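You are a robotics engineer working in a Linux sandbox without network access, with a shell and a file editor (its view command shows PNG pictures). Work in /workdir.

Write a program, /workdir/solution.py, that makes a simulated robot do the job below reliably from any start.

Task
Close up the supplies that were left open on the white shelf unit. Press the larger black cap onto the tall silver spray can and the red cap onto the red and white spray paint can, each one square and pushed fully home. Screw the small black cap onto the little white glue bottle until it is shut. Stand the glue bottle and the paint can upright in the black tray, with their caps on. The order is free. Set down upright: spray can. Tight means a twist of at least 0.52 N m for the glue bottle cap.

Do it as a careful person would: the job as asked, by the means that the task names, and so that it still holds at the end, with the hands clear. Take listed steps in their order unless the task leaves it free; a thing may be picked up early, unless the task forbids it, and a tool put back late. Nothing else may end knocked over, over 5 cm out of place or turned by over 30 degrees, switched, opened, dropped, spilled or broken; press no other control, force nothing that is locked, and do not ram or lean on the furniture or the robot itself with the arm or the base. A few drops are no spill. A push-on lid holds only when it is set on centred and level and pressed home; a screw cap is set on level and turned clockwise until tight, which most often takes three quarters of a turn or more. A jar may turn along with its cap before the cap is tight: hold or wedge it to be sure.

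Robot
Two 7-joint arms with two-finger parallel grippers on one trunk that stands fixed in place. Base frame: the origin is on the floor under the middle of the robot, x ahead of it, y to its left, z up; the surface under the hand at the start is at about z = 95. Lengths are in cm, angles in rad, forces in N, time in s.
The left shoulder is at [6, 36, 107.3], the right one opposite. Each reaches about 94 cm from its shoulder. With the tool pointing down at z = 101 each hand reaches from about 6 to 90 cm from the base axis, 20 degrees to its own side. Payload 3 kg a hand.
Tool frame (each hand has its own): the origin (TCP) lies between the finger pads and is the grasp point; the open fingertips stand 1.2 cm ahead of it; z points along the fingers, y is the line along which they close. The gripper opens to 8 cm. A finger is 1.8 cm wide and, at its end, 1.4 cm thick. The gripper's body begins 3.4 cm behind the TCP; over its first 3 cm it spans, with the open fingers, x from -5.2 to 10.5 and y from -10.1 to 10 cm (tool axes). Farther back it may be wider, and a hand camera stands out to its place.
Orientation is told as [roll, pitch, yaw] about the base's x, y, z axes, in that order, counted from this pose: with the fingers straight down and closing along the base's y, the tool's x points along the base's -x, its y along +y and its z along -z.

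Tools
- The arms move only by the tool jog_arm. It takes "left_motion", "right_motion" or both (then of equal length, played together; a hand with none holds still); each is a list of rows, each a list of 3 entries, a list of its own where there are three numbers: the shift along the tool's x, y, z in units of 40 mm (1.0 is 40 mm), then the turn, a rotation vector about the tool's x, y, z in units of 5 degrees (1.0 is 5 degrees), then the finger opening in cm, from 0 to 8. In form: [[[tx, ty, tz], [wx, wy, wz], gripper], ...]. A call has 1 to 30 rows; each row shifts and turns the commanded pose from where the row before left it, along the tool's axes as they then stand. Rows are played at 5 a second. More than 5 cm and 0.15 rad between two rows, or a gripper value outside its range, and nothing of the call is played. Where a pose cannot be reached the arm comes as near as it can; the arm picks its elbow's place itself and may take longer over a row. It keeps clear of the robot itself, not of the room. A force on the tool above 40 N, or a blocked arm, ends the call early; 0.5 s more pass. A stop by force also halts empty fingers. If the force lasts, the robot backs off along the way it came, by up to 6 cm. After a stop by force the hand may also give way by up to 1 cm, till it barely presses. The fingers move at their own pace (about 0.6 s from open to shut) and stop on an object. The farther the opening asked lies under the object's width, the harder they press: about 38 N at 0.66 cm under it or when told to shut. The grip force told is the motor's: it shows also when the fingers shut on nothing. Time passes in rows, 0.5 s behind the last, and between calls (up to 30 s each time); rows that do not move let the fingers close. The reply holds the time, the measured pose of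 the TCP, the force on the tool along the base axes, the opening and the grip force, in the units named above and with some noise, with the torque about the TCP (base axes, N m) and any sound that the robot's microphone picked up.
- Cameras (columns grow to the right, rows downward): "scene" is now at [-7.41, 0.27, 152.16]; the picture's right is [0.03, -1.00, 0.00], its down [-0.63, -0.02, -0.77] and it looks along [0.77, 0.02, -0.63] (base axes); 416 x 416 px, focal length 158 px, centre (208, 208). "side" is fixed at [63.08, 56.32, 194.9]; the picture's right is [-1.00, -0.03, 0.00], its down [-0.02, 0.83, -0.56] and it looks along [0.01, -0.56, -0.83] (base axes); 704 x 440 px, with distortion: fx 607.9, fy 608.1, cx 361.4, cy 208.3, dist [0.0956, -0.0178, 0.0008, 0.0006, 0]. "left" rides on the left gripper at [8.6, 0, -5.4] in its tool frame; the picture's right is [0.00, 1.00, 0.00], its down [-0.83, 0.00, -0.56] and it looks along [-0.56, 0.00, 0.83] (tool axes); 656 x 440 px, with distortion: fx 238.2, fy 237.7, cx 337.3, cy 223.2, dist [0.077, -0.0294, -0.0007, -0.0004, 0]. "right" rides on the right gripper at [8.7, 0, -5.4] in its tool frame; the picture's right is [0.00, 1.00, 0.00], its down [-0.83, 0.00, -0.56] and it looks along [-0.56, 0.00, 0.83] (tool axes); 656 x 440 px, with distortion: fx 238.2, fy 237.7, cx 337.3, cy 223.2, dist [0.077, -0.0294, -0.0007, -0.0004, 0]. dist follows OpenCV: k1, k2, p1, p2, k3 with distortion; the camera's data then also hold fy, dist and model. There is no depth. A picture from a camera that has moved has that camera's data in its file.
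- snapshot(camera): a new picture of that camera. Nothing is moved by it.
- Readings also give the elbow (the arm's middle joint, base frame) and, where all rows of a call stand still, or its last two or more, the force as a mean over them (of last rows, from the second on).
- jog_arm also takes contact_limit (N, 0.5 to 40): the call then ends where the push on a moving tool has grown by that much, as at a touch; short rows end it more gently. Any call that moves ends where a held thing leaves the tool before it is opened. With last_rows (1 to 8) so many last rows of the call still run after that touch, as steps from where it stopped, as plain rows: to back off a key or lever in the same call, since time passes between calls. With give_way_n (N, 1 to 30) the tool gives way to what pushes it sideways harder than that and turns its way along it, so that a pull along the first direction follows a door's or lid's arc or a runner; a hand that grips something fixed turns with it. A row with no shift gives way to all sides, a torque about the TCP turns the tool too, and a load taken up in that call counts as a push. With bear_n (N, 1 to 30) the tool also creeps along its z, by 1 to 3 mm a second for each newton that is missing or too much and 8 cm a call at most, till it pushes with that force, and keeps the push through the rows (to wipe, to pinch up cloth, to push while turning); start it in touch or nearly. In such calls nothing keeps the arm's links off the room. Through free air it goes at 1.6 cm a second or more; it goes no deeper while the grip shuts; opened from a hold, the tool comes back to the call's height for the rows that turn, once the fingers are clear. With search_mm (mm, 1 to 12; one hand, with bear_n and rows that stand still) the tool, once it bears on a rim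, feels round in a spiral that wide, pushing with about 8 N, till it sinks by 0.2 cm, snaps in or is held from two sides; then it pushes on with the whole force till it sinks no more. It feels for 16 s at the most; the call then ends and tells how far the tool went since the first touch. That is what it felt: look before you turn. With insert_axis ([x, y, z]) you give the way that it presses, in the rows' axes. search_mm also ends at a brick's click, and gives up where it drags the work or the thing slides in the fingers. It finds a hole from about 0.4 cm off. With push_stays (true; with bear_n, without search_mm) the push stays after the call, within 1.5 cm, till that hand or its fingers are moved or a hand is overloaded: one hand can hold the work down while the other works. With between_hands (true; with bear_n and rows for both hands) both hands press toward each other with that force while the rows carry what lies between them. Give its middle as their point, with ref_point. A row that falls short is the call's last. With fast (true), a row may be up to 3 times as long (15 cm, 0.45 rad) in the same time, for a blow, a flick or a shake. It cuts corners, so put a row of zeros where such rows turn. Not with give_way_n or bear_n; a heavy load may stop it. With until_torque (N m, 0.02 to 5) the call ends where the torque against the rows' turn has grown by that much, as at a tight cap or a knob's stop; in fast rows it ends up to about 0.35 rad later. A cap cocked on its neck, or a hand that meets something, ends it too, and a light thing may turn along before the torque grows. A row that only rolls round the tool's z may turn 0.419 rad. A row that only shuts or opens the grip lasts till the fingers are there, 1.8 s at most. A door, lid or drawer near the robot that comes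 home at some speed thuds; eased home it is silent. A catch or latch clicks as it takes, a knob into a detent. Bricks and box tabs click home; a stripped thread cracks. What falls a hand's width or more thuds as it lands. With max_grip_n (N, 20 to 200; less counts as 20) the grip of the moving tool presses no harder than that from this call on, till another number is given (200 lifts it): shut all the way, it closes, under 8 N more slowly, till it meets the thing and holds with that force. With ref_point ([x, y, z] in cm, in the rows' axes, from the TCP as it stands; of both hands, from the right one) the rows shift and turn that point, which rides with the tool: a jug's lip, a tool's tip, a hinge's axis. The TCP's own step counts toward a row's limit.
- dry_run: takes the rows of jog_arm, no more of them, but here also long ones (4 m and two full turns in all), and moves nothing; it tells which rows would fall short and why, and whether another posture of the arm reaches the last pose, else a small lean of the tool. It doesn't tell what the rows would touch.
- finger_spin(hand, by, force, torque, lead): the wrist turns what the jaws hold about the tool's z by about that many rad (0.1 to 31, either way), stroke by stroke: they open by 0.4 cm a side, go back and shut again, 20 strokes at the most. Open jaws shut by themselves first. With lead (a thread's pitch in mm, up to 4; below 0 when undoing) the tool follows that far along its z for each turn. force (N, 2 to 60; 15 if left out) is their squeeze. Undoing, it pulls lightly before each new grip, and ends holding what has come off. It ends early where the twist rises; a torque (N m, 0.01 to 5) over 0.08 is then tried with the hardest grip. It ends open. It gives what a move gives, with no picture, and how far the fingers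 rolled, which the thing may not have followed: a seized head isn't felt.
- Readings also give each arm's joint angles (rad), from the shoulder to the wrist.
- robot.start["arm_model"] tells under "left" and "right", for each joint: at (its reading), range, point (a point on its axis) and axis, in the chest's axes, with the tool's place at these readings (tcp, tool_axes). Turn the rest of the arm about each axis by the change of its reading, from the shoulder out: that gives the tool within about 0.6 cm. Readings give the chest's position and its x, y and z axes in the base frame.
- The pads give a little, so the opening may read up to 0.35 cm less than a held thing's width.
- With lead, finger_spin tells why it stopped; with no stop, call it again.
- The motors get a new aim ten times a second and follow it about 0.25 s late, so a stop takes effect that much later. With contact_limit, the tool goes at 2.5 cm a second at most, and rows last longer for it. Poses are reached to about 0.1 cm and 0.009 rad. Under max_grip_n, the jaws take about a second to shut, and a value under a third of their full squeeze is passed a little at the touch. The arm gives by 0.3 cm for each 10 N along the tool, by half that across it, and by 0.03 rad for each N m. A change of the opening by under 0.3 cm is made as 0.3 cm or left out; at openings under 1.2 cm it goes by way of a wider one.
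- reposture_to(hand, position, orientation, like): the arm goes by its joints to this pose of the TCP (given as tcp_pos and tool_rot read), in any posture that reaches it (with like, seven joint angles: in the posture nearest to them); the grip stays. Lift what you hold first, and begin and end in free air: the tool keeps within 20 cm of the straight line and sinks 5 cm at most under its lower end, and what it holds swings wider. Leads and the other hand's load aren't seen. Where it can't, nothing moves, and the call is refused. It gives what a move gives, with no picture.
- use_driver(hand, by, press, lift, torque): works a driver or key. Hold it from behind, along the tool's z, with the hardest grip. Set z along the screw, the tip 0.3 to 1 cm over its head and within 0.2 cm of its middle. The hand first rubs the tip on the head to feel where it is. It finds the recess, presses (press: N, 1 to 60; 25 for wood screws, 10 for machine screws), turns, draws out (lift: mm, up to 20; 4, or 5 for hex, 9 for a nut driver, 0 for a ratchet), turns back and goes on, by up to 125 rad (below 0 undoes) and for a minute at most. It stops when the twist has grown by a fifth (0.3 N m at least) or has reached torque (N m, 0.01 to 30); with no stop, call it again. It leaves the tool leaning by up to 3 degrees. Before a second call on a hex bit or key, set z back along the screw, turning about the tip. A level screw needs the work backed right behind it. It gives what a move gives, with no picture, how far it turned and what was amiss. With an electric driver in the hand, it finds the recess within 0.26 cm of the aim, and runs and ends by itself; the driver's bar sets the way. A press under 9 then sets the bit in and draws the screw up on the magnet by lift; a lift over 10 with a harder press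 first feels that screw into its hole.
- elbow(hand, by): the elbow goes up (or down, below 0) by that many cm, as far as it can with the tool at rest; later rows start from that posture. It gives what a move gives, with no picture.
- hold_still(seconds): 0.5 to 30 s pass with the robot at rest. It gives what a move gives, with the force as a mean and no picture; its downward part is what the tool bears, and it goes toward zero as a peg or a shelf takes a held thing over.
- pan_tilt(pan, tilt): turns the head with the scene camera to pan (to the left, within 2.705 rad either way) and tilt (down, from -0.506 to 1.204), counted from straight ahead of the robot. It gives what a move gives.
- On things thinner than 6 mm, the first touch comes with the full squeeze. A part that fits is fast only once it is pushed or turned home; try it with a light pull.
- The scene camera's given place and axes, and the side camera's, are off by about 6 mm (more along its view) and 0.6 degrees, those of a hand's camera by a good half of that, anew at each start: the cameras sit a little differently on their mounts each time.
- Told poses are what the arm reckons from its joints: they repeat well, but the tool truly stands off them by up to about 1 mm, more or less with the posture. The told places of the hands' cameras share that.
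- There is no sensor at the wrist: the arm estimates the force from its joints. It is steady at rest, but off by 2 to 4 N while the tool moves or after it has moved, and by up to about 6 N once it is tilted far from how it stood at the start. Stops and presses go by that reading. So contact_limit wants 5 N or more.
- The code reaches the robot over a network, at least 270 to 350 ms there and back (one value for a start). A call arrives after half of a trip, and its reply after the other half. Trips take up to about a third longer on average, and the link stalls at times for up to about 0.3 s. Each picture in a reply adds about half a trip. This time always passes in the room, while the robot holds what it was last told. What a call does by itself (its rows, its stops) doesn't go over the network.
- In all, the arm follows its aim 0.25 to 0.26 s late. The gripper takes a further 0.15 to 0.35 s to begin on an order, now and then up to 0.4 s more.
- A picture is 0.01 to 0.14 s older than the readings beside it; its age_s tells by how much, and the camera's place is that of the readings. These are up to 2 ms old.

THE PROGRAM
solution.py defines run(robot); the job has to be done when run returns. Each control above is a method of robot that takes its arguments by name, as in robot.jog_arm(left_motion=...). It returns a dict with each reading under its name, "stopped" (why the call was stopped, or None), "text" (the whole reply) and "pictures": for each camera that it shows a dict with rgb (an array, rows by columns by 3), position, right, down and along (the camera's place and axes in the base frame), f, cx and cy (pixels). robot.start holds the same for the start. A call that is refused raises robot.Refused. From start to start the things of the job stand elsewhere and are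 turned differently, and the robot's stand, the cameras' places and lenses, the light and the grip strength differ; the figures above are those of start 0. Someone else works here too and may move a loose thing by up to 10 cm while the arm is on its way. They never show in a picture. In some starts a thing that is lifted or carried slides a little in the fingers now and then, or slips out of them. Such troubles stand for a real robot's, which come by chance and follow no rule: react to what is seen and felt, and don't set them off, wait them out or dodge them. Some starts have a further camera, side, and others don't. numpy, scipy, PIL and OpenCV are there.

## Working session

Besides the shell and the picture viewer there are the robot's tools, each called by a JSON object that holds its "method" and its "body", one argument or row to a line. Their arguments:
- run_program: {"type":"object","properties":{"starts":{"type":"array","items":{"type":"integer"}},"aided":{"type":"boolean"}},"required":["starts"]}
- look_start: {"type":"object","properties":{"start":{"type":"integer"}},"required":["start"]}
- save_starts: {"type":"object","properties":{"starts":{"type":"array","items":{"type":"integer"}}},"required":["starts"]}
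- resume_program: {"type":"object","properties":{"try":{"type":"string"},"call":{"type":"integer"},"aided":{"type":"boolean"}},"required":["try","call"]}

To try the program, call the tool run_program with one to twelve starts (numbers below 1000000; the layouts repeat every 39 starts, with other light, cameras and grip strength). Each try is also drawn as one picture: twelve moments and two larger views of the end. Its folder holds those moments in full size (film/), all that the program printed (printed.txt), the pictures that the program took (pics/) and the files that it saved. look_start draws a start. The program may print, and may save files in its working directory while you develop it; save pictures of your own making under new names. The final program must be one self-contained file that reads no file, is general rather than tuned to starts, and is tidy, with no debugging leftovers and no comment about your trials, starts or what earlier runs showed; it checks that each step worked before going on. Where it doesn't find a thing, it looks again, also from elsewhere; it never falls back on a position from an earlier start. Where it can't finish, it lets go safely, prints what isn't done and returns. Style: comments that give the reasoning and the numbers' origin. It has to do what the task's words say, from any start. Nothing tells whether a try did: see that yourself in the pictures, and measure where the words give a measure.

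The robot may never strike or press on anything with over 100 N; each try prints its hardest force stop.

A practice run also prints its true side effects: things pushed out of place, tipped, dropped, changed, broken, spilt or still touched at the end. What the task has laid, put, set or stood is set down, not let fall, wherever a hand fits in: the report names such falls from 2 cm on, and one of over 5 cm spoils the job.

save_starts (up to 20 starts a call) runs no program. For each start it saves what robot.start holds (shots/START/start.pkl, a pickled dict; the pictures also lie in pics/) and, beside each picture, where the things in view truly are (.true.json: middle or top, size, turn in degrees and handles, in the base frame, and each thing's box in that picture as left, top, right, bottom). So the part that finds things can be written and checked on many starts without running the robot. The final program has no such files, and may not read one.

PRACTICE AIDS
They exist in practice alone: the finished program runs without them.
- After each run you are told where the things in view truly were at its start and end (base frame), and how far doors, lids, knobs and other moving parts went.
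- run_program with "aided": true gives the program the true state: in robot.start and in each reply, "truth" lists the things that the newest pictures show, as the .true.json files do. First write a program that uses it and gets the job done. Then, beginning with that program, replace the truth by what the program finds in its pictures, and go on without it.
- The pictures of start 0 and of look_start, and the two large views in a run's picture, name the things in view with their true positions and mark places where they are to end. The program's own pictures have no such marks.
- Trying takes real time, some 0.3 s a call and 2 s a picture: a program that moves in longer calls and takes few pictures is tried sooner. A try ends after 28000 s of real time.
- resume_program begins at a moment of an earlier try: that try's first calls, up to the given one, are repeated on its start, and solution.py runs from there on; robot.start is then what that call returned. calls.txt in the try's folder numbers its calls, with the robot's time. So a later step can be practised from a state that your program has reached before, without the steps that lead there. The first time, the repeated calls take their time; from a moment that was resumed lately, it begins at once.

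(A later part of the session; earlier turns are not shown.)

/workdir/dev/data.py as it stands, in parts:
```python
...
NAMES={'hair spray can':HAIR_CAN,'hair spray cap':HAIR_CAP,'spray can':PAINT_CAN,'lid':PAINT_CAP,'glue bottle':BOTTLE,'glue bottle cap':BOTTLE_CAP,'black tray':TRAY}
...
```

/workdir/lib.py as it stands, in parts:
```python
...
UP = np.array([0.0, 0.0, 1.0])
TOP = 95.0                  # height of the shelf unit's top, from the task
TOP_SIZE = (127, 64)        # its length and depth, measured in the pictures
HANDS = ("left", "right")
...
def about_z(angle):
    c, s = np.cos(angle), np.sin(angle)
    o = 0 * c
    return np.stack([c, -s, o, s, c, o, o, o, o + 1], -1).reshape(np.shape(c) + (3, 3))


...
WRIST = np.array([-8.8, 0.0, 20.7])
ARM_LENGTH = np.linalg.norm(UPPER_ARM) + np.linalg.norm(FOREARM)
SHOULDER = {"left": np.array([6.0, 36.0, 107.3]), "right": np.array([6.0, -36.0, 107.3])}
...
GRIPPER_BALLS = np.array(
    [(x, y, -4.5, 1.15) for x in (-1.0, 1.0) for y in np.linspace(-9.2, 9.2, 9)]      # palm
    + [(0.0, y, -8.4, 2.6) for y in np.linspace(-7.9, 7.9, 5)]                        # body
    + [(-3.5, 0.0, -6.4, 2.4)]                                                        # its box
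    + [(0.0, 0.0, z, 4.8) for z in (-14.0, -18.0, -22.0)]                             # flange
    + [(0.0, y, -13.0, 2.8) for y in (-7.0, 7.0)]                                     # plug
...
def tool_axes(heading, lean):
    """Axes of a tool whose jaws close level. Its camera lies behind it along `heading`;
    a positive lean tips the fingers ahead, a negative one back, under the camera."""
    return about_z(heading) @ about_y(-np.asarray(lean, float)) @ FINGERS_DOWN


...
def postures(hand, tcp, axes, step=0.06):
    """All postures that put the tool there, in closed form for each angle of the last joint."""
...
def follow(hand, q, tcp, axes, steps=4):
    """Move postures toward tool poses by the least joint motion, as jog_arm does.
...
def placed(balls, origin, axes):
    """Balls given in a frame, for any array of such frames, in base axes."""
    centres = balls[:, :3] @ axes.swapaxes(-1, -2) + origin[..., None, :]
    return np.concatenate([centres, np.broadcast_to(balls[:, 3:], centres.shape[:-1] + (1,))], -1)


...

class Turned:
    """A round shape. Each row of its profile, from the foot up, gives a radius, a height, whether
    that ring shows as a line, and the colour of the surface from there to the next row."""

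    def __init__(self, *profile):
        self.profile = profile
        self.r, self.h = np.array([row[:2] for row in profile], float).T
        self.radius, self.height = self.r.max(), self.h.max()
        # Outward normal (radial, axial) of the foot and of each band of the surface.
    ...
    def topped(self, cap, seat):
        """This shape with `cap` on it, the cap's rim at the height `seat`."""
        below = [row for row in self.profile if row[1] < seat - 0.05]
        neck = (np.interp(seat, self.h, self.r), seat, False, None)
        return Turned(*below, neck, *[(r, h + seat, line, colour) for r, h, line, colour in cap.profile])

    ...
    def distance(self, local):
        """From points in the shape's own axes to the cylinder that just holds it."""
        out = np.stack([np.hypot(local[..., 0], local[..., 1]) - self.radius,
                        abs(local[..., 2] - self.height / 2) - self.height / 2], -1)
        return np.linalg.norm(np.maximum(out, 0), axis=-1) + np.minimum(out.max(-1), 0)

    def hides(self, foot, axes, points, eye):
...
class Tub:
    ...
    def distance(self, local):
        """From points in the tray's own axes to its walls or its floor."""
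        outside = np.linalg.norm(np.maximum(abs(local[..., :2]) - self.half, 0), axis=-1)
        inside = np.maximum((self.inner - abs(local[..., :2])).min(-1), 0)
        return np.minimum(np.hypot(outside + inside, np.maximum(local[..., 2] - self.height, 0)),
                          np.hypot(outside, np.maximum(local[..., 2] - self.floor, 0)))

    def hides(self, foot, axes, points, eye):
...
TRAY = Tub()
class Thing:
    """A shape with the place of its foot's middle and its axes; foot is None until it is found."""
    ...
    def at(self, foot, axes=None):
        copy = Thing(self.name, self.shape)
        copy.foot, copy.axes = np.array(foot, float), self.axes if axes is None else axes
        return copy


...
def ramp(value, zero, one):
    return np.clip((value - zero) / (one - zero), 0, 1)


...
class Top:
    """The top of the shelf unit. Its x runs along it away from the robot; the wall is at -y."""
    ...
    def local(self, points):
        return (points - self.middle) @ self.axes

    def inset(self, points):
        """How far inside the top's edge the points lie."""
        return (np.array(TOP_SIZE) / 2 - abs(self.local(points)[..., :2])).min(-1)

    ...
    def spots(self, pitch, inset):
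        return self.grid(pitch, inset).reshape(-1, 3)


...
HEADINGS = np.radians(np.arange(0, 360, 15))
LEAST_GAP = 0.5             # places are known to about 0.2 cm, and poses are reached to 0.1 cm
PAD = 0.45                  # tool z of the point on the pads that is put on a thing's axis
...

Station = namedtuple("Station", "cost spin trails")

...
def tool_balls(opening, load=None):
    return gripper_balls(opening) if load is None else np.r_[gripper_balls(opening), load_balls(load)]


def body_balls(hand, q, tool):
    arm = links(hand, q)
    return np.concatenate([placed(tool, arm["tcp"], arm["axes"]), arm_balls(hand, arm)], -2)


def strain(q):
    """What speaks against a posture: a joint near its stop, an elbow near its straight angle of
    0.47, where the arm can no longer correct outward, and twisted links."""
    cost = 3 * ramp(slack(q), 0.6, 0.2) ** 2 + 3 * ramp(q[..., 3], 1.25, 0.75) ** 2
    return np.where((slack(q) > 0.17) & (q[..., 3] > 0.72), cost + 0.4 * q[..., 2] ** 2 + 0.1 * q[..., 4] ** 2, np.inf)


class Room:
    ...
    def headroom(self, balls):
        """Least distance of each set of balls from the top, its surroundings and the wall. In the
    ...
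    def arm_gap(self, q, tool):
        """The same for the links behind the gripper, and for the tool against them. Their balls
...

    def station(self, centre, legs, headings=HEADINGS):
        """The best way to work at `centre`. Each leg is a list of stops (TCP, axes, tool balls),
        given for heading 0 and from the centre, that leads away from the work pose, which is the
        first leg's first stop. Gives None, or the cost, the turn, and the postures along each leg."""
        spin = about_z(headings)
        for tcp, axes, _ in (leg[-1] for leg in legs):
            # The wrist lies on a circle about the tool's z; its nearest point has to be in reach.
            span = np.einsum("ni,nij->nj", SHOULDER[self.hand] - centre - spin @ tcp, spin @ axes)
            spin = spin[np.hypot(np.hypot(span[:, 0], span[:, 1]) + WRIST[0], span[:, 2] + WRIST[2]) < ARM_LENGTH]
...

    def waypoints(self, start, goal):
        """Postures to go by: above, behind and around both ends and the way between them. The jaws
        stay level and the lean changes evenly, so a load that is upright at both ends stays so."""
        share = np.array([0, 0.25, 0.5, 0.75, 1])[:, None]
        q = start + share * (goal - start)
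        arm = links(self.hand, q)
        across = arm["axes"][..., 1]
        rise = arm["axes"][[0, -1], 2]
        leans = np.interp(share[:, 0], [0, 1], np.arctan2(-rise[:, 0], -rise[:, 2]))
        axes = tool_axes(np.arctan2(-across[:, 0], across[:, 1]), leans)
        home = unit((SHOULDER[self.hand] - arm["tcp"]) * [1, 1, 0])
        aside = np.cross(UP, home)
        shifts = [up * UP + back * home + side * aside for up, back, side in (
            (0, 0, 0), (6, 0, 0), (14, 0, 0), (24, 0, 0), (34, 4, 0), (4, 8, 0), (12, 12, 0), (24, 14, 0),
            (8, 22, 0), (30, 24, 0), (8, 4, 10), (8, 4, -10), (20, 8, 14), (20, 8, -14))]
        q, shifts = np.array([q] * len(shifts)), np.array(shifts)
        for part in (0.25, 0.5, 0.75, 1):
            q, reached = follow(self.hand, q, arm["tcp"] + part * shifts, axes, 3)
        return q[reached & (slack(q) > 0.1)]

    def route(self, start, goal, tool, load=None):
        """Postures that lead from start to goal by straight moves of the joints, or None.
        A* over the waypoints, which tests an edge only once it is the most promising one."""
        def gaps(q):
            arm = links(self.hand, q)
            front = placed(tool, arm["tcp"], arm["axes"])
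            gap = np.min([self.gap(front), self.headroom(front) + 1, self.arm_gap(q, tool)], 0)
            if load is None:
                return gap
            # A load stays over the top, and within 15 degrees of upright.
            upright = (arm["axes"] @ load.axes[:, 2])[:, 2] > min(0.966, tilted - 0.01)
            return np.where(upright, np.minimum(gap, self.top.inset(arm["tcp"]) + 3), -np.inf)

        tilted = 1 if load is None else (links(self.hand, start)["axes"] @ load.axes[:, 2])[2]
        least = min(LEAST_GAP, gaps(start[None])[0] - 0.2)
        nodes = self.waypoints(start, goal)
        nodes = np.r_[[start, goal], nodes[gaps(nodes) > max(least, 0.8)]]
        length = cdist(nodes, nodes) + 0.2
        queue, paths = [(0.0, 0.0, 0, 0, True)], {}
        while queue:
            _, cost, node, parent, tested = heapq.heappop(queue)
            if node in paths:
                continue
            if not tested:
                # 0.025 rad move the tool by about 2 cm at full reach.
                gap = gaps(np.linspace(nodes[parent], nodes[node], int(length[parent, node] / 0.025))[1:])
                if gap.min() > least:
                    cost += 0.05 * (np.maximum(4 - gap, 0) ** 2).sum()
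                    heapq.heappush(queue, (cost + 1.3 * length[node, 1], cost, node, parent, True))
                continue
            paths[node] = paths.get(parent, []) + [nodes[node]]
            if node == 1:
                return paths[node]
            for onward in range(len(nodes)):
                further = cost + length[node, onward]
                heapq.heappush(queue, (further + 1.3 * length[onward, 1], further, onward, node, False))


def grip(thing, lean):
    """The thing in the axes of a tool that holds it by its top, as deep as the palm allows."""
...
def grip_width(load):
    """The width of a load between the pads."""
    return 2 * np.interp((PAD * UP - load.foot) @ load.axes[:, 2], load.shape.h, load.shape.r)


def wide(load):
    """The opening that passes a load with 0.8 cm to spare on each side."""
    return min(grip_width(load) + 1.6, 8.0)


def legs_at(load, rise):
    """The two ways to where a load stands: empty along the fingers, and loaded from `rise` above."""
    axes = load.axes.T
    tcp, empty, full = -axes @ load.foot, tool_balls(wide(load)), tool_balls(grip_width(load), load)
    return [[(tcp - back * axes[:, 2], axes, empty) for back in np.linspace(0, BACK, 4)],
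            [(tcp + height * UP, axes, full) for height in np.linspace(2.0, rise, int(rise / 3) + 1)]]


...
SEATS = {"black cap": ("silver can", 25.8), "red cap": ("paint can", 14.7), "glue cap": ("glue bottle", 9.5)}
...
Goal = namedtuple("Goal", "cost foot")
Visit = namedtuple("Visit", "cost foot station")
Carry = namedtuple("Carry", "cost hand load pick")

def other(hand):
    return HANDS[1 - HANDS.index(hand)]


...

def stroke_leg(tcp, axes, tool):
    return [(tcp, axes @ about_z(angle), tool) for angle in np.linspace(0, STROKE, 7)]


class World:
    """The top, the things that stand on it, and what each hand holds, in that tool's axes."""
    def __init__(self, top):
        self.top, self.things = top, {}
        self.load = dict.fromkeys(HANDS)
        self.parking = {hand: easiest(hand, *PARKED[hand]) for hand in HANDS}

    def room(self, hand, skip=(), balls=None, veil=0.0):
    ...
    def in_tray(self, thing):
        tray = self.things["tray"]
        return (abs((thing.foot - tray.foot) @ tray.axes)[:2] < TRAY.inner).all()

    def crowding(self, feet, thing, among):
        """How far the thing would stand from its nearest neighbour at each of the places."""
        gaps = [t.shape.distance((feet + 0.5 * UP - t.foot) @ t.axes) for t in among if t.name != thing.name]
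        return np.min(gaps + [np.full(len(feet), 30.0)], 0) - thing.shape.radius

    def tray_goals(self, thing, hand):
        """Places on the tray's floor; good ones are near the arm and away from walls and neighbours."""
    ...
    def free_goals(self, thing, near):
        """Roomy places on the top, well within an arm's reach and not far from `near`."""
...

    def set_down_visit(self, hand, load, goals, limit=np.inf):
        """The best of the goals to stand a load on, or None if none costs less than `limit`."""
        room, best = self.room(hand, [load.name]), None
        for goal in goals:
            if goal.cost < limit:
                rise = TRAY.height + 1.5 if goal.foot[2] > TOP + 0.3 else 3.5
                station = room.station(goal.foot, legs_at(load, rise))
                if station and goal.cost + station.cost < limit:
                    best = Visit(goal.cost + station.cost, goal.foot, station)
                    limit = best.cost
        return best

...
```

```bash
cat /tmp/a.txt /tmp/b.txt; uptime; ps aux | grep p1.py | head
```

```text
0 g l0:1.9 2t4,2g1.5t4|m 3.8z104 1t8,1t4|r r-15:0.9 1t2,2t6|b l-15:1.0 1t4,2t2|T l-70:10.4 1t2,5g0.9t2|T l-60:6.7 2t2,2t3 46s
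1 g r0:0.6 1t3,1t4|m 4.2z111 1t2,1t4|r r0:0.6 1t4,2t3|b l-15:0.9 2t2,2t2|T l-50:6.3 2t3,2t3|T r-50:4.8 1,4t3 42s
2 g r0:0.6 1t3,1t2|m 3.7z104 1t3,2t4|r r-15:1.3 1t2,1t4|b l-40:2.0 1t2,3t4|T r-50:5.9 1,2t3|T r-70:8.0 1,!!NOROUTE 36s
3 g r0:1.9 1t4,2t3|m 4.3z111 1t2,!!NOROUTE|r l0:1.7 2g1.2t2,2|b l30:1.3 1t3,2t3|T r15:2.9 1t2,1t2|T l30:2.9 2t2,2t2 40s
4 g r0:3.6 1t3,1t3|m 4.2z111 1t2,3t2|r r0:0.6 1t3,2t2|b r-40:1.8 1t2,4t3|T r15:2.9 1t3,2t4|T r-40:3.9 1t3,2t4 41s
5 shift r0:1.7 1t2,2t5|!!glue cap|r r0:0.6 2t3,2t4|b l15:1.0 1t3,2t2|T r30:3.7 1t3,2t3|T r-50:5.0 1t4,2t5 39s
6 shift r15:2.0 1t2,1|g r0:0.6 1t3,1t3|m 4.1z111 1t2,2g1.3t2|r r-15:0.9 1t2,2t3|b l-15:0.9 1t2,3t3|T l-60:6.6 2t2,!!NOROUTE|T r-60:7.0 1t2,!!NOROUTE 36s
7 g r0:4.0 1t3,1t3|m 3.6z104 2g1.5t2,2t4|r r0:0.7 1t3,1t4|b l15:0.9 2t3,2|T r-40:4.5 1,2t3|T r-60:7.2 1,2t4 37s
8 g r0:0.8 1t3,2t2|m 3.9z104 1t4,3t4|r r0:0.6 1t3,2t2|b l-15:1.2 1t2,2t3|T r15:2.9 1t2,2t3|T r-40:3.7 1t3,2t4 44s
9 g r0:0.6 1t3,1t4|m 3.4z104 1t3,1t4|r l0:0.6 1t3,1t3|b l15:1.0 1t2,2|T r-50:5.0 1,3t2|T l-40:4.5 2,3t3 36s
10 g r0:1.6 1t3,2t2|m 4.6z104 1t2,4t3|r r0:0.6 1t3,1t2|b l15:0.9 2t3,2|T r-15:3.0 1,2t3|T l-30:3.0 2t3,2t3 34s
11 shift l-15:1.6 2t2,1t5|g l0:2.7 1g1.3t3,2g1.1t5|m 4.8z111 1t4,5t3|r r-15:0.9 1t2,1t2|b l30:1.3 1t3,2t2|T r30:4.4 1t3,2t4|T r-50:5.6 1,4t3 47s
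12 g r0:0.7 1t3,1t5|m 2.7z104 1t4,2t4|r l0:0.6 1t4,2t2|b l15:0.9 1t2,2t2|T r-40:5.1 1,2t4|T r-50:6.0 1t2,2t3 42s
13 shift r15:2.0 1t2,1t4|g r0:0.6 1t3,1t5|m 2.9z104 1t5,2t4|r l0:0.6 1t3,2t3|b l30:1.4 1t3,3t2|T r-60:6.1 1t2,4t3|T l-40:5.1 1,2t3 48s
20 g r0:2.2 1t3,1t5|m 3.1z104 2t5,2t4|r l-15:1.0 1t2,2t6|b l-40:1.8 1t2,2t5|T r-30:3.4 1,2t4|T r-50:4.7 1t3,2t2 48s
21 g r0:1.2 2t4,1|m 3.5z104 1t4,!!NOROUTE|r r0:0.6 1t3,2t2|!!black cap|T r-50:4.8 1t2,2t6|T l-40:3.5 1,2t3 36s
22 g r0:0.8 1t3,1t2|m 4.4z104 1,3t2|r r0:0.6 2t3,2t3|b l0:0.7 2t2,2|T r0:1.5 1t2,2t2|T r30:2.5 1t2,2t4 36s
23 g r0:0.6 1t2,2t3|m 5.3z111 2t3,2g1.5t2|r r0:0.6 1t3,2t3|!!black cap|T r-60:7.1 1t2,!!NOROUTE|T r-60:7.4 1t2,!!NOROUTE 28s
24 g l0:3.5 2t4,2g1.0t5|m 3.9z104 1t6,1t4|r l0:0.7 1t2,2t2|b l-50:6.1 1t2,6g1.0t2|T r-50:5.6 1,3t3|T l-50:4.2 1,2t2 40s
25 g r0:0.6 1t3,1t4|m 2.9z104 1t4,2t4|r l-15:0.9 2t2,2t2|!!black cap|T r30:3.6 1t3,2t5|T r-40:4.8 1t3,2t3 38s
26 g r0:0.7 1t3,2t3|m 5.1z111 1t3,4t4|r r0:0.6 1t3,2|b r-40:5.1 1t2,5g0.6t2|T r-50:5.8 1,4t2|T r-70:7.9 1,!!NOROUTE 33s
27 g r0:4.0 2g1.0t3,2g0.8t3|m 4.8z111 1t3,4t3|r l0:0.7 1t3,2t2|b l-15:0.9 1t2,2t3|T r-40:4.1 1,2t4|T r-40:4.2 1,3t4 39s
28 shift r15:1.1 1t2,1t2|g r0:0.7 1t3,1t2|m 4.4z104 1t3,4t4|r r0:0.6 1t3,2t4|b l-15:0.9 2t3,2|T r-70:7.3 1t2,2t3|T r-60:7.2 1t2,3t5 44s
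29 shift r0:1.0 1t2,1|!!glue cap|r r-70:4.8 1t2,!!NOROUTE|b r-30:1.5 1t3,4t7|T r0:1.0 1,2t5|T r-15:1.2 1,2t6 34s
30 g r0:0.8 1t3,2t2|m 3.7z104 1t2,5g0.7t3|r r0:0.6 2t4,2t3|b l-15:0.9 1t2,2t2|T r-50:5.7 1,3t2|T r-60:6.3 1,4t3 34s
31 g r0:2.8 2t3,2g1.3t3|m 4.6z111 1t3,3t2|r r0:0.8 1g1.3t3,2t2|b l0:0.7 2t3,2t3|T r-15:1.9 1t3,2t2|T r15:2.6 1t2,2t2 36s
32 g r0:0.8 1t4,1t2|m 3.5z111 2t3,2t4|r l0:0.7 1t3,2t3|b l0:0.8 1t2,2|T r15:2.0 1t2,1t3|T r15:1.9 1,2t2 37s
33 g r0:0.6 1t3,1t3|m 4.5z119 1t2,1t3|r l0:0.6 1t3,2t4|b l-15:0.9 2t4,2t2|T r15:2.0 1t3,2t4|T r15:2.1 1,2 39s
34 g r0:0.6 1t3,1t3|m 3.9z104 1t4,2t3|r r0:0.6 1t3,2t2|b l-30:1.3 1t2,3t5|T r-50:5.3 1,4t2|T r-40:6.6 1,3g1.1t2 37s
 21:17:34 up  2:54,  0 users,  load average: 2.00, 1.75, 1.15
agent     3625  0.0  0.0   4320  2640 ?        S    21:17   0:00 grep p1.py
```

```bash
cd /workdir && pkill -f p1.py; python3 - <<'E'
p='/workdir/src/e_plan.py'; s=open(p).read()
a=s.index('    def station(self'); b=s.index('    def waypoints')
s=s[:a]+'''    def stations(self, foot, legs, extra=0.0):
        """The ways to work at `foot`. Each leg is a list of stops (TCP, axes, tool balls), given
        from the foot and for heading 0, that leads away from the work pose, which is the first
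        leg's first stop. A station holds its cost, its turn, and the postures along each leg."""
        spin = about_z(HEADINGS)
        for tcp, axes, _ in (leg[-1] for leg in legs):
            # The wrist lies on a circle about the tool's z; its nearest point has to be in reach.
            span = np.einsum("ni,nij->nj", SHOULDER[self.hand] - foot - spin @ tcp, spin @ axes)
            spin = spin[np.hypot(np.hypot(span[:, 0], span[:, 1]) + WRIST[0], span[:, 2] + WRIST[2]) < ARM_LENGTH]
        if not len(spin):
            return []
        legs = [[(foot + spin @ tcp, spin @ axes, tool) for tcp, axes, tool in leg] for leg in legs]
        fronts = [placed(tool, tcp, axes) for leg in legs for tcp, axes, tool in leg]
        gap = np.min([np.where(self.headroom(front) > -0.15, self.gap(front), -1) for front in fronts], 0)
        which, starts = [], []
        for k in np.flatnonzero(gap > LEAST_GAP):
            found = postures(self.hand, legs[0][0][0][k], legs[0][0][1][k])
            cost = strain(found)
            best = np.argsort(cost)[:min(18, np.isfinite(cost).sum()):3]
            which += [k] * len(best)
            starts += list(found[best])
        if not which:
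            return []
        gap, cost, trails = gap[which], 0, []
        for leg in legs:
            trails.append([])
            q = np.array(starts)
            for tcp, axes, tool in leg:
                q, reached = follow(self.hand, q, tcp[which], axes[which], 3)
                cost = np.maximum(cost, np.where(reached, strain(q), np.inf))
                gap = np.minimum(gap, self.arm_gap(q, tool))
                trails[-1].append(q)
        cost = np.where(gap > LEAST_GAP, extra + cost + 4 * ramp(gap, 3.0, LEAST_GAP) ** 2, np.inf)
        return [Station(cost[k], foot, spin[which[k]], [[q[k] for q in trail] for trail in trails])
                for k in np.argsort(cost) if np.isfinite(cost[k])]

'''+s[b:]
s=s.replace('"cost spin trails"','"cost foot spin trails"')
s=s.replace('''                gap = gaps(np.linspace(nodes[parent], nodes[node], int(length[parent, node] / 0.025))[1:])
                if gap.min() > least:
                    cost += 0.05 * (np.maximum(4 - gap, 0) ** 2).sum()
                    heapq.heappush(queue, (cost + 1.3 * length[node, 1], cost, node, parent, True))
''','''                q = np.linspace(nodes[parent], nodes[node], int(length[parent, node] / 0.025))[1:]
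                if gaps(q[3::8]).min() > least and (gap := gaps(q)).min() > least:
                    cost += 0.15 * (np.maximum(3 - gap, 0) ** 2).sum()
                    heapq.heappush(queue, (cost + 2 * length[node, 1], cost, node, parent, True))
''').replace("further + 1.3 * length","further + 2 * length")
open(p,'w').write(s)
p='/workdir/src/c_shapes.py'; s=open(p).read()
s=s.replace('''        out = np.stack([np.hypot(local[..., 0], local[..., 1]) - self.radius,
                        abs(local[..., 2] - self.height / 2) - self.height / 2], -1)
        return np.linalg.norm(np.maximum(out, 0), axis=-1) + np.minimum(out.max(-1), 0)
''','''        x, y, z = np.moveaxis(local, -1, 0)
        return corner(np.sqrt(x * x + y * y) - self.radius, abs(z - self.height / 2) - self.height / 2)
''')
s=s.replace('''        outside = np.linalg.norm(np.maximum(abs(local[..., :2]) - self.half, 0), axis=-1)
        inside = np.maximum((self.inner - abs(local[..., :2])).min(-1), 0)
        return np.minimum(np.hypot(outside + inside, np.maximum(local[..., 2] - self.height, 0)),
                          np.hypot(outside, np.maximum(local[..., 2] - self.floor, 0)))
''','''        x, y, z = abs(local[..., 0]), abs(local[..., 1]), local[..., 2]
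        outside = corner(x - self.half[0], y - self.half[1])
        wall = np.maximum(outside, np.minimum(self.inner[0] - x, self.inner[1] - y))
        return np.minimum(corner(wall, z - self.height), corner(outside, z - self.floor))
''')
s=s.replace('''class Turned:''','''def corner(a, b):
    """Distance from a right-angled corner, given the distances from its two faces."""
    return np.where((a > 0) & (b > 0), np.sqrt(a * a + b * b), np.maximum(a, b))


class Turned:''',1)
open(p,'w').write(s)
p='/workdir/src/d_vision.py'; s=open(p).read()
s=s.replace('''        return (np.array(TOP_SIZE) / 2 - abs(self.local(points)[..., :2])).min(-1)''','''        local = abs(self.local(points))
        return np.minimum(TOP_SIZE[0] / 2 - local[..., 0], TOP_SIZE[1] / 2 - local[..., 1])''')
open(p,'w').write(s)

p='/workdir/src/f_world.py'; s=open(p).read()
a=s.index('    def set_down_visit')
s=s[:a]+'''    def standing(self, hand, load, goals):
        """Stations for standing a load on one of the goals, as far as these can compete."""
        room, found = self.room(hand, [load.name]), []
        for goal in goals:
            if all(goal.cost + 0.5 < station.cost for station in found):
                rise = TRAY.height + 1.5 if goal.foot[2] > TOP + 0.3 else 3.5
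                found += room.stations(goal.foot, legs_at(load, rise), goal.cost)
        return found

    def stowing(self, hand, load):
        return self.standing(hand, load, self.tray_goals(load, hand))

    def capping(self, hand, load):
        """Stations for bringing a held cap onto its can or bottle."""
        name, seat = SEATS[load.name]
        can = self.things[name]
        legs = legs_at(load, can.shape.height - seat + 1.0)
        (tcp, axes, _), (hover, _, full) = legs[0][0], legs[1][-1]
        # With the can's top at this place in the tool's axes, the camera sees all of it past the cap.
        lookout = (can.shape.height - seat - 1) * UP - axes @ [4.0, 0, 8.9]
        legs[1].append((lookout + max(hover[2] - lookout[2], 0) * UP, axes, full))
        if name == "glue bottle":
            stroke = stroke_leg(tcp, axes, full)
            legs.append(stroke + [(tcp + 4 * UP, *stroke[-1][1:])])
        return self.room(hand, [load.name, name]).stations(can.foot + seat * UP, legs)

    def meeting(self, hand, load):
        """Stations where one hand can turn the cap of the bottle that it holds while the other has
        the body. Each has that hand's station in place of a second leg."""
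        helper, (tcp, axes, _) = other(hand), legs_at(load, 2.0)[0][0]
        tool, holding = tool_balls(wide(load), load), legs_at(body_grip(load), 2.0)[:1]
        # The helper's camera hangs 6.2 cm lower than the bottle's foot.
        feet = np.concatenate([self.top.spots(7.0, 5.0) + height * UP for height in (9.5, 16, 24)])
        near, far = (np.linalg.norm(feet - SHOULDER[h], axis=1) for h in (hand, helper))
        cost = (0.15 * np.maximum(abs(near - 54) - 8, 0) + 0.15 * np.maximum(abs(far - 66) - 10, 0)
                + 0.15 * (feet[:, 2] - TOP) + 2 * ramp(self.crowding(feet, load, self.things.values()), 16, 4))
        found = []
        for k in np.argsort(cost)[:40]:
            if all(cost[k] + 0.5 < station.cost for station in found):
                for turn in self.room(hand, [load.name]).stations(feet[k], [stroke_leg(tcp, axes, tool)], cost[k])[:9:4]:
                    swept = body_balls(hand, np.array(turn.trails[0]), GRIPPER_BALLS).reshape(-1, 4)
                    holds = self.room(helper, [load.name], swept).stations(feet[k], holding, turn.cost)
                    found += [turn._replace(cost=hold.cost, helper=hold)
                              for hold in by_nearness(holds, self.parking[helper], 0)[:1]]
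        return found

    def carry(self, name, delivery, leans=LEANS):
        """The best hand, grip and station for taking a thing so that the delivery can be made, or
        None. A round thing may be turned to any heading on the way, but the grip's lean stays."""
        thing, options, limit = self.things[name], [], np.inf
        rise = TRAY.height + 1.5 if self.in_tray(thing) else 3.5
        for lean, hand in itertools.product(leans, HANDS):
            cost, load = 1.5 * lean ** 2 + 0.5 * abs(lean), grip(thing, lean)
            picks = cost < limit and self.room(hand, [name]).stations(thing.foot, legs_at(load, rise), cost)
            places = picks and picks[0].cost < limit and delivery(hand, load)
            if places:
                cost = (np.add.outer([s.cost for s in picks], [s.cost for s in places])
                        + WAY * cdist([s.trails[1][-1] for s in picks], [s.trails[1][-1] for s in places]))
                i, j = np.unravel_index(cost.argmin(), cost.shape)
                options.append(Carry(cost[i, j], hand, load, picks[i], places[j]))
                limit = min(limit, cost[i, j] + 1)
        for option in sorted(options, key=lambda option: option.cost):
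            _, hand, load, pick, place = option
            if (self.room(hand, [name]).route(pick.trails[1][-1], place.trails[1][-1], grip_width(load), load)
                    and self.room(hand).route(self.parking[hand], pick.trails[0][-1], wide(load))):
                return option

    def next_step(self):
        """The first of the open steps that can be done now, as a carry, or None. Caps come first as
        that clears the top, and the low bottle enters the tray before the tall can bars the way."""
        steps = [(cap, self.capping, LEANS[:1] if cap == "glue cap" else LEANS)
                 for cap in ("red cap", "black cap", "glue cap") if cap in self.things]
        if self.started and not self.tight:
            steps.append(("glue bottle", lambda hand, load: self.standing(hand, load, [Goal(0, bottle.foot)]), LEANS[:1]))
        for name, ready in (("glue bottle", self.tight), ("paint can", "red cap" not in self.things)):
            if ready and not self.in_tray(self.things[name]):
                steps.append((name, self.stowing, LEANS))
        bottle = self.things["glue bottle"]
        return next(filter(None, (self.carry(*step) for step in steps)), None)

    def detour(self):
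        """A carry that moves a thing aside or nearer so that a step can be done, or None.
        The silver can and the tray have no business being moved."""
        for name in ("glue bottle", "paint can", "glue cap", "black cap", "red cap"):
            thing = self.things.get(name)
            if thing is None or self.in_tray(thing):
                continue
            for goal in self.free_goals(thing, thing.foot)[:3]:
                self.things[name] = thing.at(goal.foot)
                helps = self.next_step()
                self.things[name] = thing
                carry = helps and self.carry(name, lambda hand, load: self.standing(hand, load, [goal]))
                if carry:
                    return carry


'''
s=s.replace('''Visit = namedtuple("Visit", "cost foot station")
Carry = namedtuple("Carry", "cost hand load pick")''','''Carry = namedtuple("Carry", "cost hand load pick place")''')
s=s.replace('''def stroke_leg''','''def by_nearness(stations, q, leg):
    """Stations in the order of their cost, the way from q to the end of their leg included."""
    return sorted(stations, key=lambda s: s.cost + WAY * np.linalg.norm(s.trails[leg][-1] - q))


def body_grip(bottle):
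    """The bottle in the axes of a hand that holds the middle of its straight wall. That hand is
    nearly level with its camera underneath, out of the way of the hand that turns the cap."""
    axes = tool_axes(0.0, np.radians(80))
    return bottle.at(PAD * UP - 3.5 * UP @ axes, axes.T)


def stroke_leg''',1)
s=s.replace('''LEANS = ''','''WAY = 0.6                   # the cost of one radian of travel
LEANS = ''',1)
s=s.replace('''        self.load = dict.fromkeys(HANDS)
''','''        self.load = dict.fromkeys(HANDS)
        self.started = self.tight = False       # the glue cap
''')
open(p,'w').write(s)
p='/workdir/src/e_plan.py'; s=open(p).read()
s=s.replace('"cost foot spin trails")','"cost foot spin trails helper", defaults=[None])')
s=s.replace("def route(self, start, goal, tool, load=None):","def route(self, start, goal, opening, load=None):")
s=s.replace("        tilted = 1 if","        tool = tool_balls(opening, load)\n        tilted = 1 if")
open(p,'w').write(s)
E
cat src/[a-z]_*.py > lib.py
cat > dev/p1.py <<'E'
from data import *
import sys
L=pickle.load(open('dev/layouts.pkl','rb'))
MAP={'hair spray can':'silver can','hair spray cap':'black cap','spray can':'paint can','lid':'red cap','glue bottle':'glue bottle','glue bottle cap':'glue cap','black tray':'tray'}
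def world(s):
    top=Top.__new__(Top); top.middle,top.axes=L[s]['top']; w=World(top)
    for n,(f,a) in L[s]['things'].items(): w.things[MAP[n]]=Thing(MAP[n],NAMES[n]).at(f,a)
    return w
def lean(load): return round(np.degrees(np.arctan2(-load.axes[0,2],-load.axes[2,2])))
def fmt(c): return f'{c.hand[0]}{lean(c.load)}:{c.cost:.1f}'
def play(w):
    out=[]
    for _ in range(12):
        if w.tight and 'red cap' not in w.things and 'black cap' not in w.things and all(w.in_tray(w.things[n]) for n in ('glue bottle','paint can')): break
        c=w.next_step(); tag=''
        if not c: c=w.detour(); tag='*'
        if not c: out.append('!!STUCK '+str(list(w.things))); break
        n=c.load.name; out.append(f"{tag}{n[0]}{n.split()[1][2]} {fmt(c)}")
        if n in SEATS and not tag:
            can,seat=SEATS[n]; b=w.things[can]; b.shape=b.shape.topped(w.things.pop(n).shape,seat)
            if n=='glue cap':
                load=grip(b,0); q=c.place.trails[2][-1]; o=other(c.hand); w.started=w.tight=True
                for k,m in enumerate(by_nearness(w.meeting(c.hand,load),q,0)[:6]):
                    if w.room(c.hand,[can]).route(q,m.trails[0][0],3.7,load) and w.room(o,[can],body_balls(c.hand,m.trails[0][0],tool_balls(3.7,load))).route(w.parking[o],m.helper.trails[0][-1],5.8):
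                        out.append(f'm{k} {m.cost:.1f}z{m.foot[2]:.0f}'); break
                else: out.append('!!meet'); continue
                st=by_nearness(w.stowing(c.hand,load) or w.standing(c.hand,load,w.free_goals(b,m.foot)),m.trails[0][-1],1)
                w.things[can]=b.at(st[0].foot)
        else: w.things[n]=w.things[n].at(c.place.foot)
    return out
if __name__=='__main__':
  for s in eval(sys.argv[1]):
    t0=time.time(); print(s,'|'.join(play(world(s))),f'{time.time()-t0:.0f}s',flush=True)
E
cat > dev/par.sh <<'E'
#!/bin/bash
export OMP_NUM_THREADS=1 OPENBLAS_NUM_THREADS=1; cd /workdir
python3 $1 "list($2)[0::2]" "${@:3}" > /tmp/a.txt 2>&1 &
python3 $1 "list($2)[1::2]" "${@:3}" > /tmp/b.txt 2>&1; wait; cat /tmp/a.txt /tmp/b.txt
E
chmod +x dev/par.sh; OMP_NUM_THREADS=1 python3 -m cProfile -s tottime dev/p1.py "[0]" | head -20
```

```text
0 rp r-15:1.6|bp l-15:1.7|gp l0:2.4|m0 2.9z104|gt l-70:11.9|pn l-60:7.0 26s
         18277229 function calls (18262031 primitive calls) in 26.490 seconds

   Ordered by: internal time

   ncalls  tottime  percall  cumtime  percall filename:lineno(function)
   368236    3.707    0.000    3.707    0.000 {method 'reduce' of 'numpy.ufunc' objects}
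    43076    2.953    0.000   11.722    0.000 lib.py:707(gap)
   283119    2.116    0.000    2.143    0.000 lib.py:174(corner)
   400570    1.846    0.000    2.181    0.000 shape_base.py:380(stack)
   153885    1.411    0.000    3.817    0.000 lib.py:247(distance)
    65342    1.326    0.000    1.735    0.000 lib.py:156(placed)
    46368    1.143    0.000    5.095    0.000 lib.py:86(links)
    21300    0.947    0.000   11.060    0.001 lib.py:730(arm_gap)
    93305    0.913    0.000    0.913    0.000 lib.py:469(local)
   191416    0.908    0.000    2.195    0.000 lib.py:28(about_z)
    43076    0.820    0.000    2.335    0.000 lib.py:719(headroom)
     6638    0.720    0.000    0.720    0.000 {built-in method scipy.spatial._distance_pybind.cdist_euclidean}
   151213    0.708    0.000    1.671    0.000 lib.py:34(about_y)
   364146    0.503    0.000    0.792    0.000 numeric.py:1420(normalize_axis_tuple)
```

```bash
cd /workdir && timeout 570 dev/par.sh dev/p1.py "range(39)"
```

```text
0 rp r-15:1.6|bp l-15:1.7|gp l0:2.4|m0 2.9z104|gt l-70:11.9|pn l-60:7.0 21s
2 rp r-30:2.1|bp l-50:3.3|gp r0:1.1|m0 2.5z104|gt r-50:7.5|pn r-40:8.5 23s
4 rp r0:1.2|bp l-40:2.7|gp r0:4.6|m0 3.7z104|gt r-15:3.9|pn r-40:4.9 26s
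6 rp r-15:1.6|bp l15:1.8|pn r-60:7.2|gp r0:1.2|m0 3.5z104|gt l-30:8.4 25s
8 rp l0:1.1|bp l30:2.4|gp r0:1.2|m0 4.2z111|gt r15:4.0|pn r-40:4.7 28s
10 rp r0:1.2|bp l15:1.7|gp r0:2.4|m0 3.8z104|gt r15:4.2|pn l-30:3.7 28s
12 rp l0:1.3|bp l-15:1.8|gp r0:1.3|m0 2.6z104|gt r-40:6.5|pn r-50:6.6 30s
14 rp l-30:1.9|bp r-30:2.0|gp r0:4.2|m0 2.9z104|gt r-50:8.8|pn r-60:7.3 25s
16 rp l-15:1.4|bp r-60:5.2|gp r0:3.6|m0 3.2z104|pn r30:2.9 19s
18 rp r-15:1.8|bp r-30:1.8|pn r30:3.9|*gt r0:1.1|gp r0:1.2|m0 3.2z104|gt r30:9.8 31s
20 rp l-15:1.6|bp l-40:2.7|gp r0:3.1|m0 2.5z104|gt r30:4.4|pn r-40:4.3 30s
22 rp r0:1.1|bp l0:1.6|gp r0:1.2|m0 4.9z111|pn r15:2.7 20s
24 rp l0:1.2|bp l-50:7.5|gp l0:3.8|m0 3.4z104|gt l-50:6.6|pn l-50:6.1 24s
26 rp r0:1.1|bp r-40:7.4|gp r0:1.5|m0 4.5z104|gt r-50:8.2|pn r-40:9.2 25s
28 rp r0:1.2|bp l-15:1.4|pn r-50:5.7|*gt r15:1.5|gp r0:1.2|m0 2.6z104|gt r-50:10.1 32s
30 rp r0:1.2|bp l-15:1.7|gp r0:1.1|m0 3.7z104|gt r-50:7.4|pn r-60:7.8 29s
32 rp l0:1.4|bp l0:1.7|gp r0:1.3|m0 3.4z104|pn r30:2.8 22s
34 rp r0:1.3|bp l30:2.7|gp r0:1.4|m0 3.5z104|gt r-50:7.1|pn r-40:7.7 31s
36 rp r0:1.1|bp l-30:1.9|gp r0:2.3|m0 2.6z104|gt r-40:6.0|pn r-40:5.5 30s
38 rp r15:1.9|bp r-15:1.5|gp r0:3.2|m0 2.9z104|gt r30:5.1|pn r30:7.0 29s
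1 rp r0:1.3|bp l-15:1.5|gp r0:1.3|m0 2.8z104|gt l-50:7.3|pn r-50:5.8 28s
3 rp l0:2.2|bp l-30:1.8|gp r0:3.3|m0 4.5z111|gt r15:3.9|pn l30:4.0 21s
5 rp r0:1.2|bp l15:1.8|pn r30:3.7|gp r0:5.6|m0 2.5z104|gt r30:7.5 26s
7 rp r0:1.4|bp l15:1.6|gp r0:5.2|m0 2.5z104|gt r-40:5.8|pn r-60:8.5 26s
9 rp l0:1.3|bp l15:1.9|gp r0:1.3|m0 3.2z104|gt l-50:6.2|pn l30:7.5 26s
11 rp r-15:1.2|bp l-30:1.9|pn r-40:4.6|*gt l-15:2.1|gp l0:0.9|m0 2.3z104|gt r30:8.6 31s
13 rp l0:1.3|bp l30:2.2|pn l-40:5.0|*gt r15:2.6|gp r0:1.0|m0 2.5z104|gt r-60:11.2 35s
15 rp r-15:1.6|bp l-30:1.8|pn l-60:6.3|gp r0:2.3|m0 2.6z104|gt r-60:8.6 26s
17 rp l15:1.3|gp r0:1.3|m0 3.9z104|gt l-40:3.9|pn l-30:4.1|bp l15:1.7 29s
19 rp r0:1.3|bp l-40:2.2|pn r30:3.3|*gt r-15:1.5|gp r0:3.0|m0 3.2z104|gt r30:4.7 30s
21 rp r0:1.4|gp r0:1.5|m0 3.6z104|gt l-40:5.9|pn l-40:6.6|bp l15:1.7 28s
23 rp r0:1.3|gp r0:1.1|m0 5.0z104|gt r-60:9.2|pn r-60:9.2|bp r30:2.2 26s
25 rp l15:1.3|gp r0:1.0|m0 2.5z104|gt r-30:4.7|pn r-40:5.2|bp l-30:1.9 26s
27 rp r0:1.3|bp l-15:1.6|gp r0:5.0|m0 4.5z104|gt r-40:5.4|pn r-40:5.5 30s
29 rp r-60:5.9|bp r30:2.4|pn r-15:2.0|*gp r-40:5.0|gp r0:1.4|m0 4.7z104 28s
31 rp r0:1.3|bp l0:1.4|gp r0:3.2|m0 3.9z104|pn r30:3.7 22s
33 rp l0:1.2|bp l-15:1.5|gp r0:1.2|m0 3.9z104|pn r30:2.9 21s
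35 rp l0:1.1|bp l30:2.6|gp r0:1.0|m0 4.2z111|gt r-50:7.5|pn r-40:8.5 28s
37 rp l-30:1.8|bp l-15:1.4|gp r0:1.3|m0 2.6z104|gt r30:5.0|pn r-50:6.7 28s
```

```bash
cd /workdir && python3 - <<'E'
import pickle
L=pickle.load(open('runs/009_start0/log.pkl','rb'))
seen=set()
for t,r in L:
    if t[0] not in seen or ('snap' in r['text'] and 'x' not in seen):
        if t[0] in seen: seen.add('x')
        seen.add(t[0]); print(t[0],[k for k in r if not k.startswith(('left','right'))],list(r.get('pictures',{})),'|',[l for l in r['text'].split('\n') if not l.startswith(('left','right','chest','head'))])
for t,r in L:
    if t[0]=='snap' and t[1]=='side': print(r['truth']); break
print({k:v for t,r in L[:5] if t[0]=='snap' for k,v in r['pictures'][t[1]].items() if k!='rgb'})
E
grep -h "stopped\|blocked\|force on" runs/00[4-9]*/printed.txt | cut -c150-420 | head -5; head -5 runs/009_start0/calls.txt | cut -c1-200
```

```text
rep ['stopped', 'text', 'time', 'chest position', 'chest axes', 'head pan, tilt', 'truth', 'pictures'] [] | ['time: 1.6']
move ['stopped', 'text', 'time', 'chest position', 'chest axes', 'head pan, tilt', 'truth', 'pictures'] [] | ['time: 6.6']
snap ['stopped', 'text', 'taken', 'truth', 'pictures', '_pose', '_q', '_w'] ['left'] | ['taken']
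move ['stopped', 'text', 'time', 'chest position', 'chest axes', 'head pan, tilt', 'heard', 'truth', 'pictures'] [] | ['time: 84.7', 'heard: snap']
[{'name': 'hair spray can', 'centre': [72.5, 17.5, 108.1], 'size': [5.6, 5.6, 26.3], 'yaw': 52.0, 'tilt': 0, 'foot_top_z': [95.0, 121.3]}, {'name': 'spray can', 'centre': [74.4, -4.8, 103.9], 'size': [6.6, 6.6, 17.9], 'yaw': 125.0, 'tilt': 0, 'foot_top_z': [95.0, 112.9]}, {'name': 'glue bottle', 'centre': [55.6, 3.2, 100.3], 'size': [4.2, 4.2, 10.7], 'yaw': 170.0, 'tilt': 0, 'foot_top_z': [95.0, 105.7]}, {'name': 'black tray', 'centre': [91.4, 3.7, 98.5], 'size': [19.0, 30.0, 7.0], 'yaw': 45.0, 'tilt': 0, 'foot_top_z': [95.0, 102.0]}, {'name': 'hair spray cap', 'centre': [72.5, 17.6, 126.6], 'size': [6.2, 5.9, 4.4], 'yaw': -46.0, 'tilt': 0, 'foot_top_z': [124.4, 128.9]}, {'name': 'hair spray button', 'centre': [72.5, 17.5, 122.5], 'handles': [[72.5, 17.5, 123.2]], 'moves': 'slides', 'axis': [0.0, 0.0, -1.0], 'now': -0.0, 'shut_open': [0.0, 0.4]}, {'name': 'lid', 'centre': [47.5, 7.9, 97.6], 'size': [6.6, 6.6, 5.1], 'yaw': -45.0, 'tilt': 0, 'foot_top_z': [95.0, 100.1]}, {'name': 'glue bottle cap', 'centre': [54.6, -4.8, 95.8], 'size': [3.8, 3.8, 1.6], 'yaw': -45.0, 'tilt': 0, 'foot_top_z': [95.0, 96.6]}]
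{'position': array([ 52.66,  25.44, 106.19]), 'right': array([ 0.2601,  0.9656, -0.0028]), 'down': array([ 0.4948, -0.1307,  0.8591]), 'along': array([ 0.8291, -0.2248, -0.5118]), 'f': 238.2, 'cx': 337.3, 'cy': 223.2, 'fy': 237.7, 'dist': array([ 0.077 , -0.0294, -0.0007, -0.0004,  0.    ]), 'model': 'radial', 'age_s': 0.038}
4, -1.61, 2.2, -1.07, 0.63, -3.11] stopped in row 7 (right hand): the force on the tool passed its limit at 51 N (the readings are from after the stop); the commanded pose is now the measured one ['stops so far: 1, the hardest at 51 N', 'stopped in row 7 (right hand): th
.76, -1.85, 1.53, -0.96, 0.94, -2.66] stopped in row 5 (right hand): the force on the tool changed by as much as was asked; the commanded pose now lies on the row's line, as far along as the tool got ['stops so far: 1, the hardest at 51 N', "stopped in row 5 (right hand)
1 1.6 s reposture_to
2 3.9 s reposture_to
3 6.6 s jog_arm
4 6.9 s snapshot
5 9.2 s jog_arm
```

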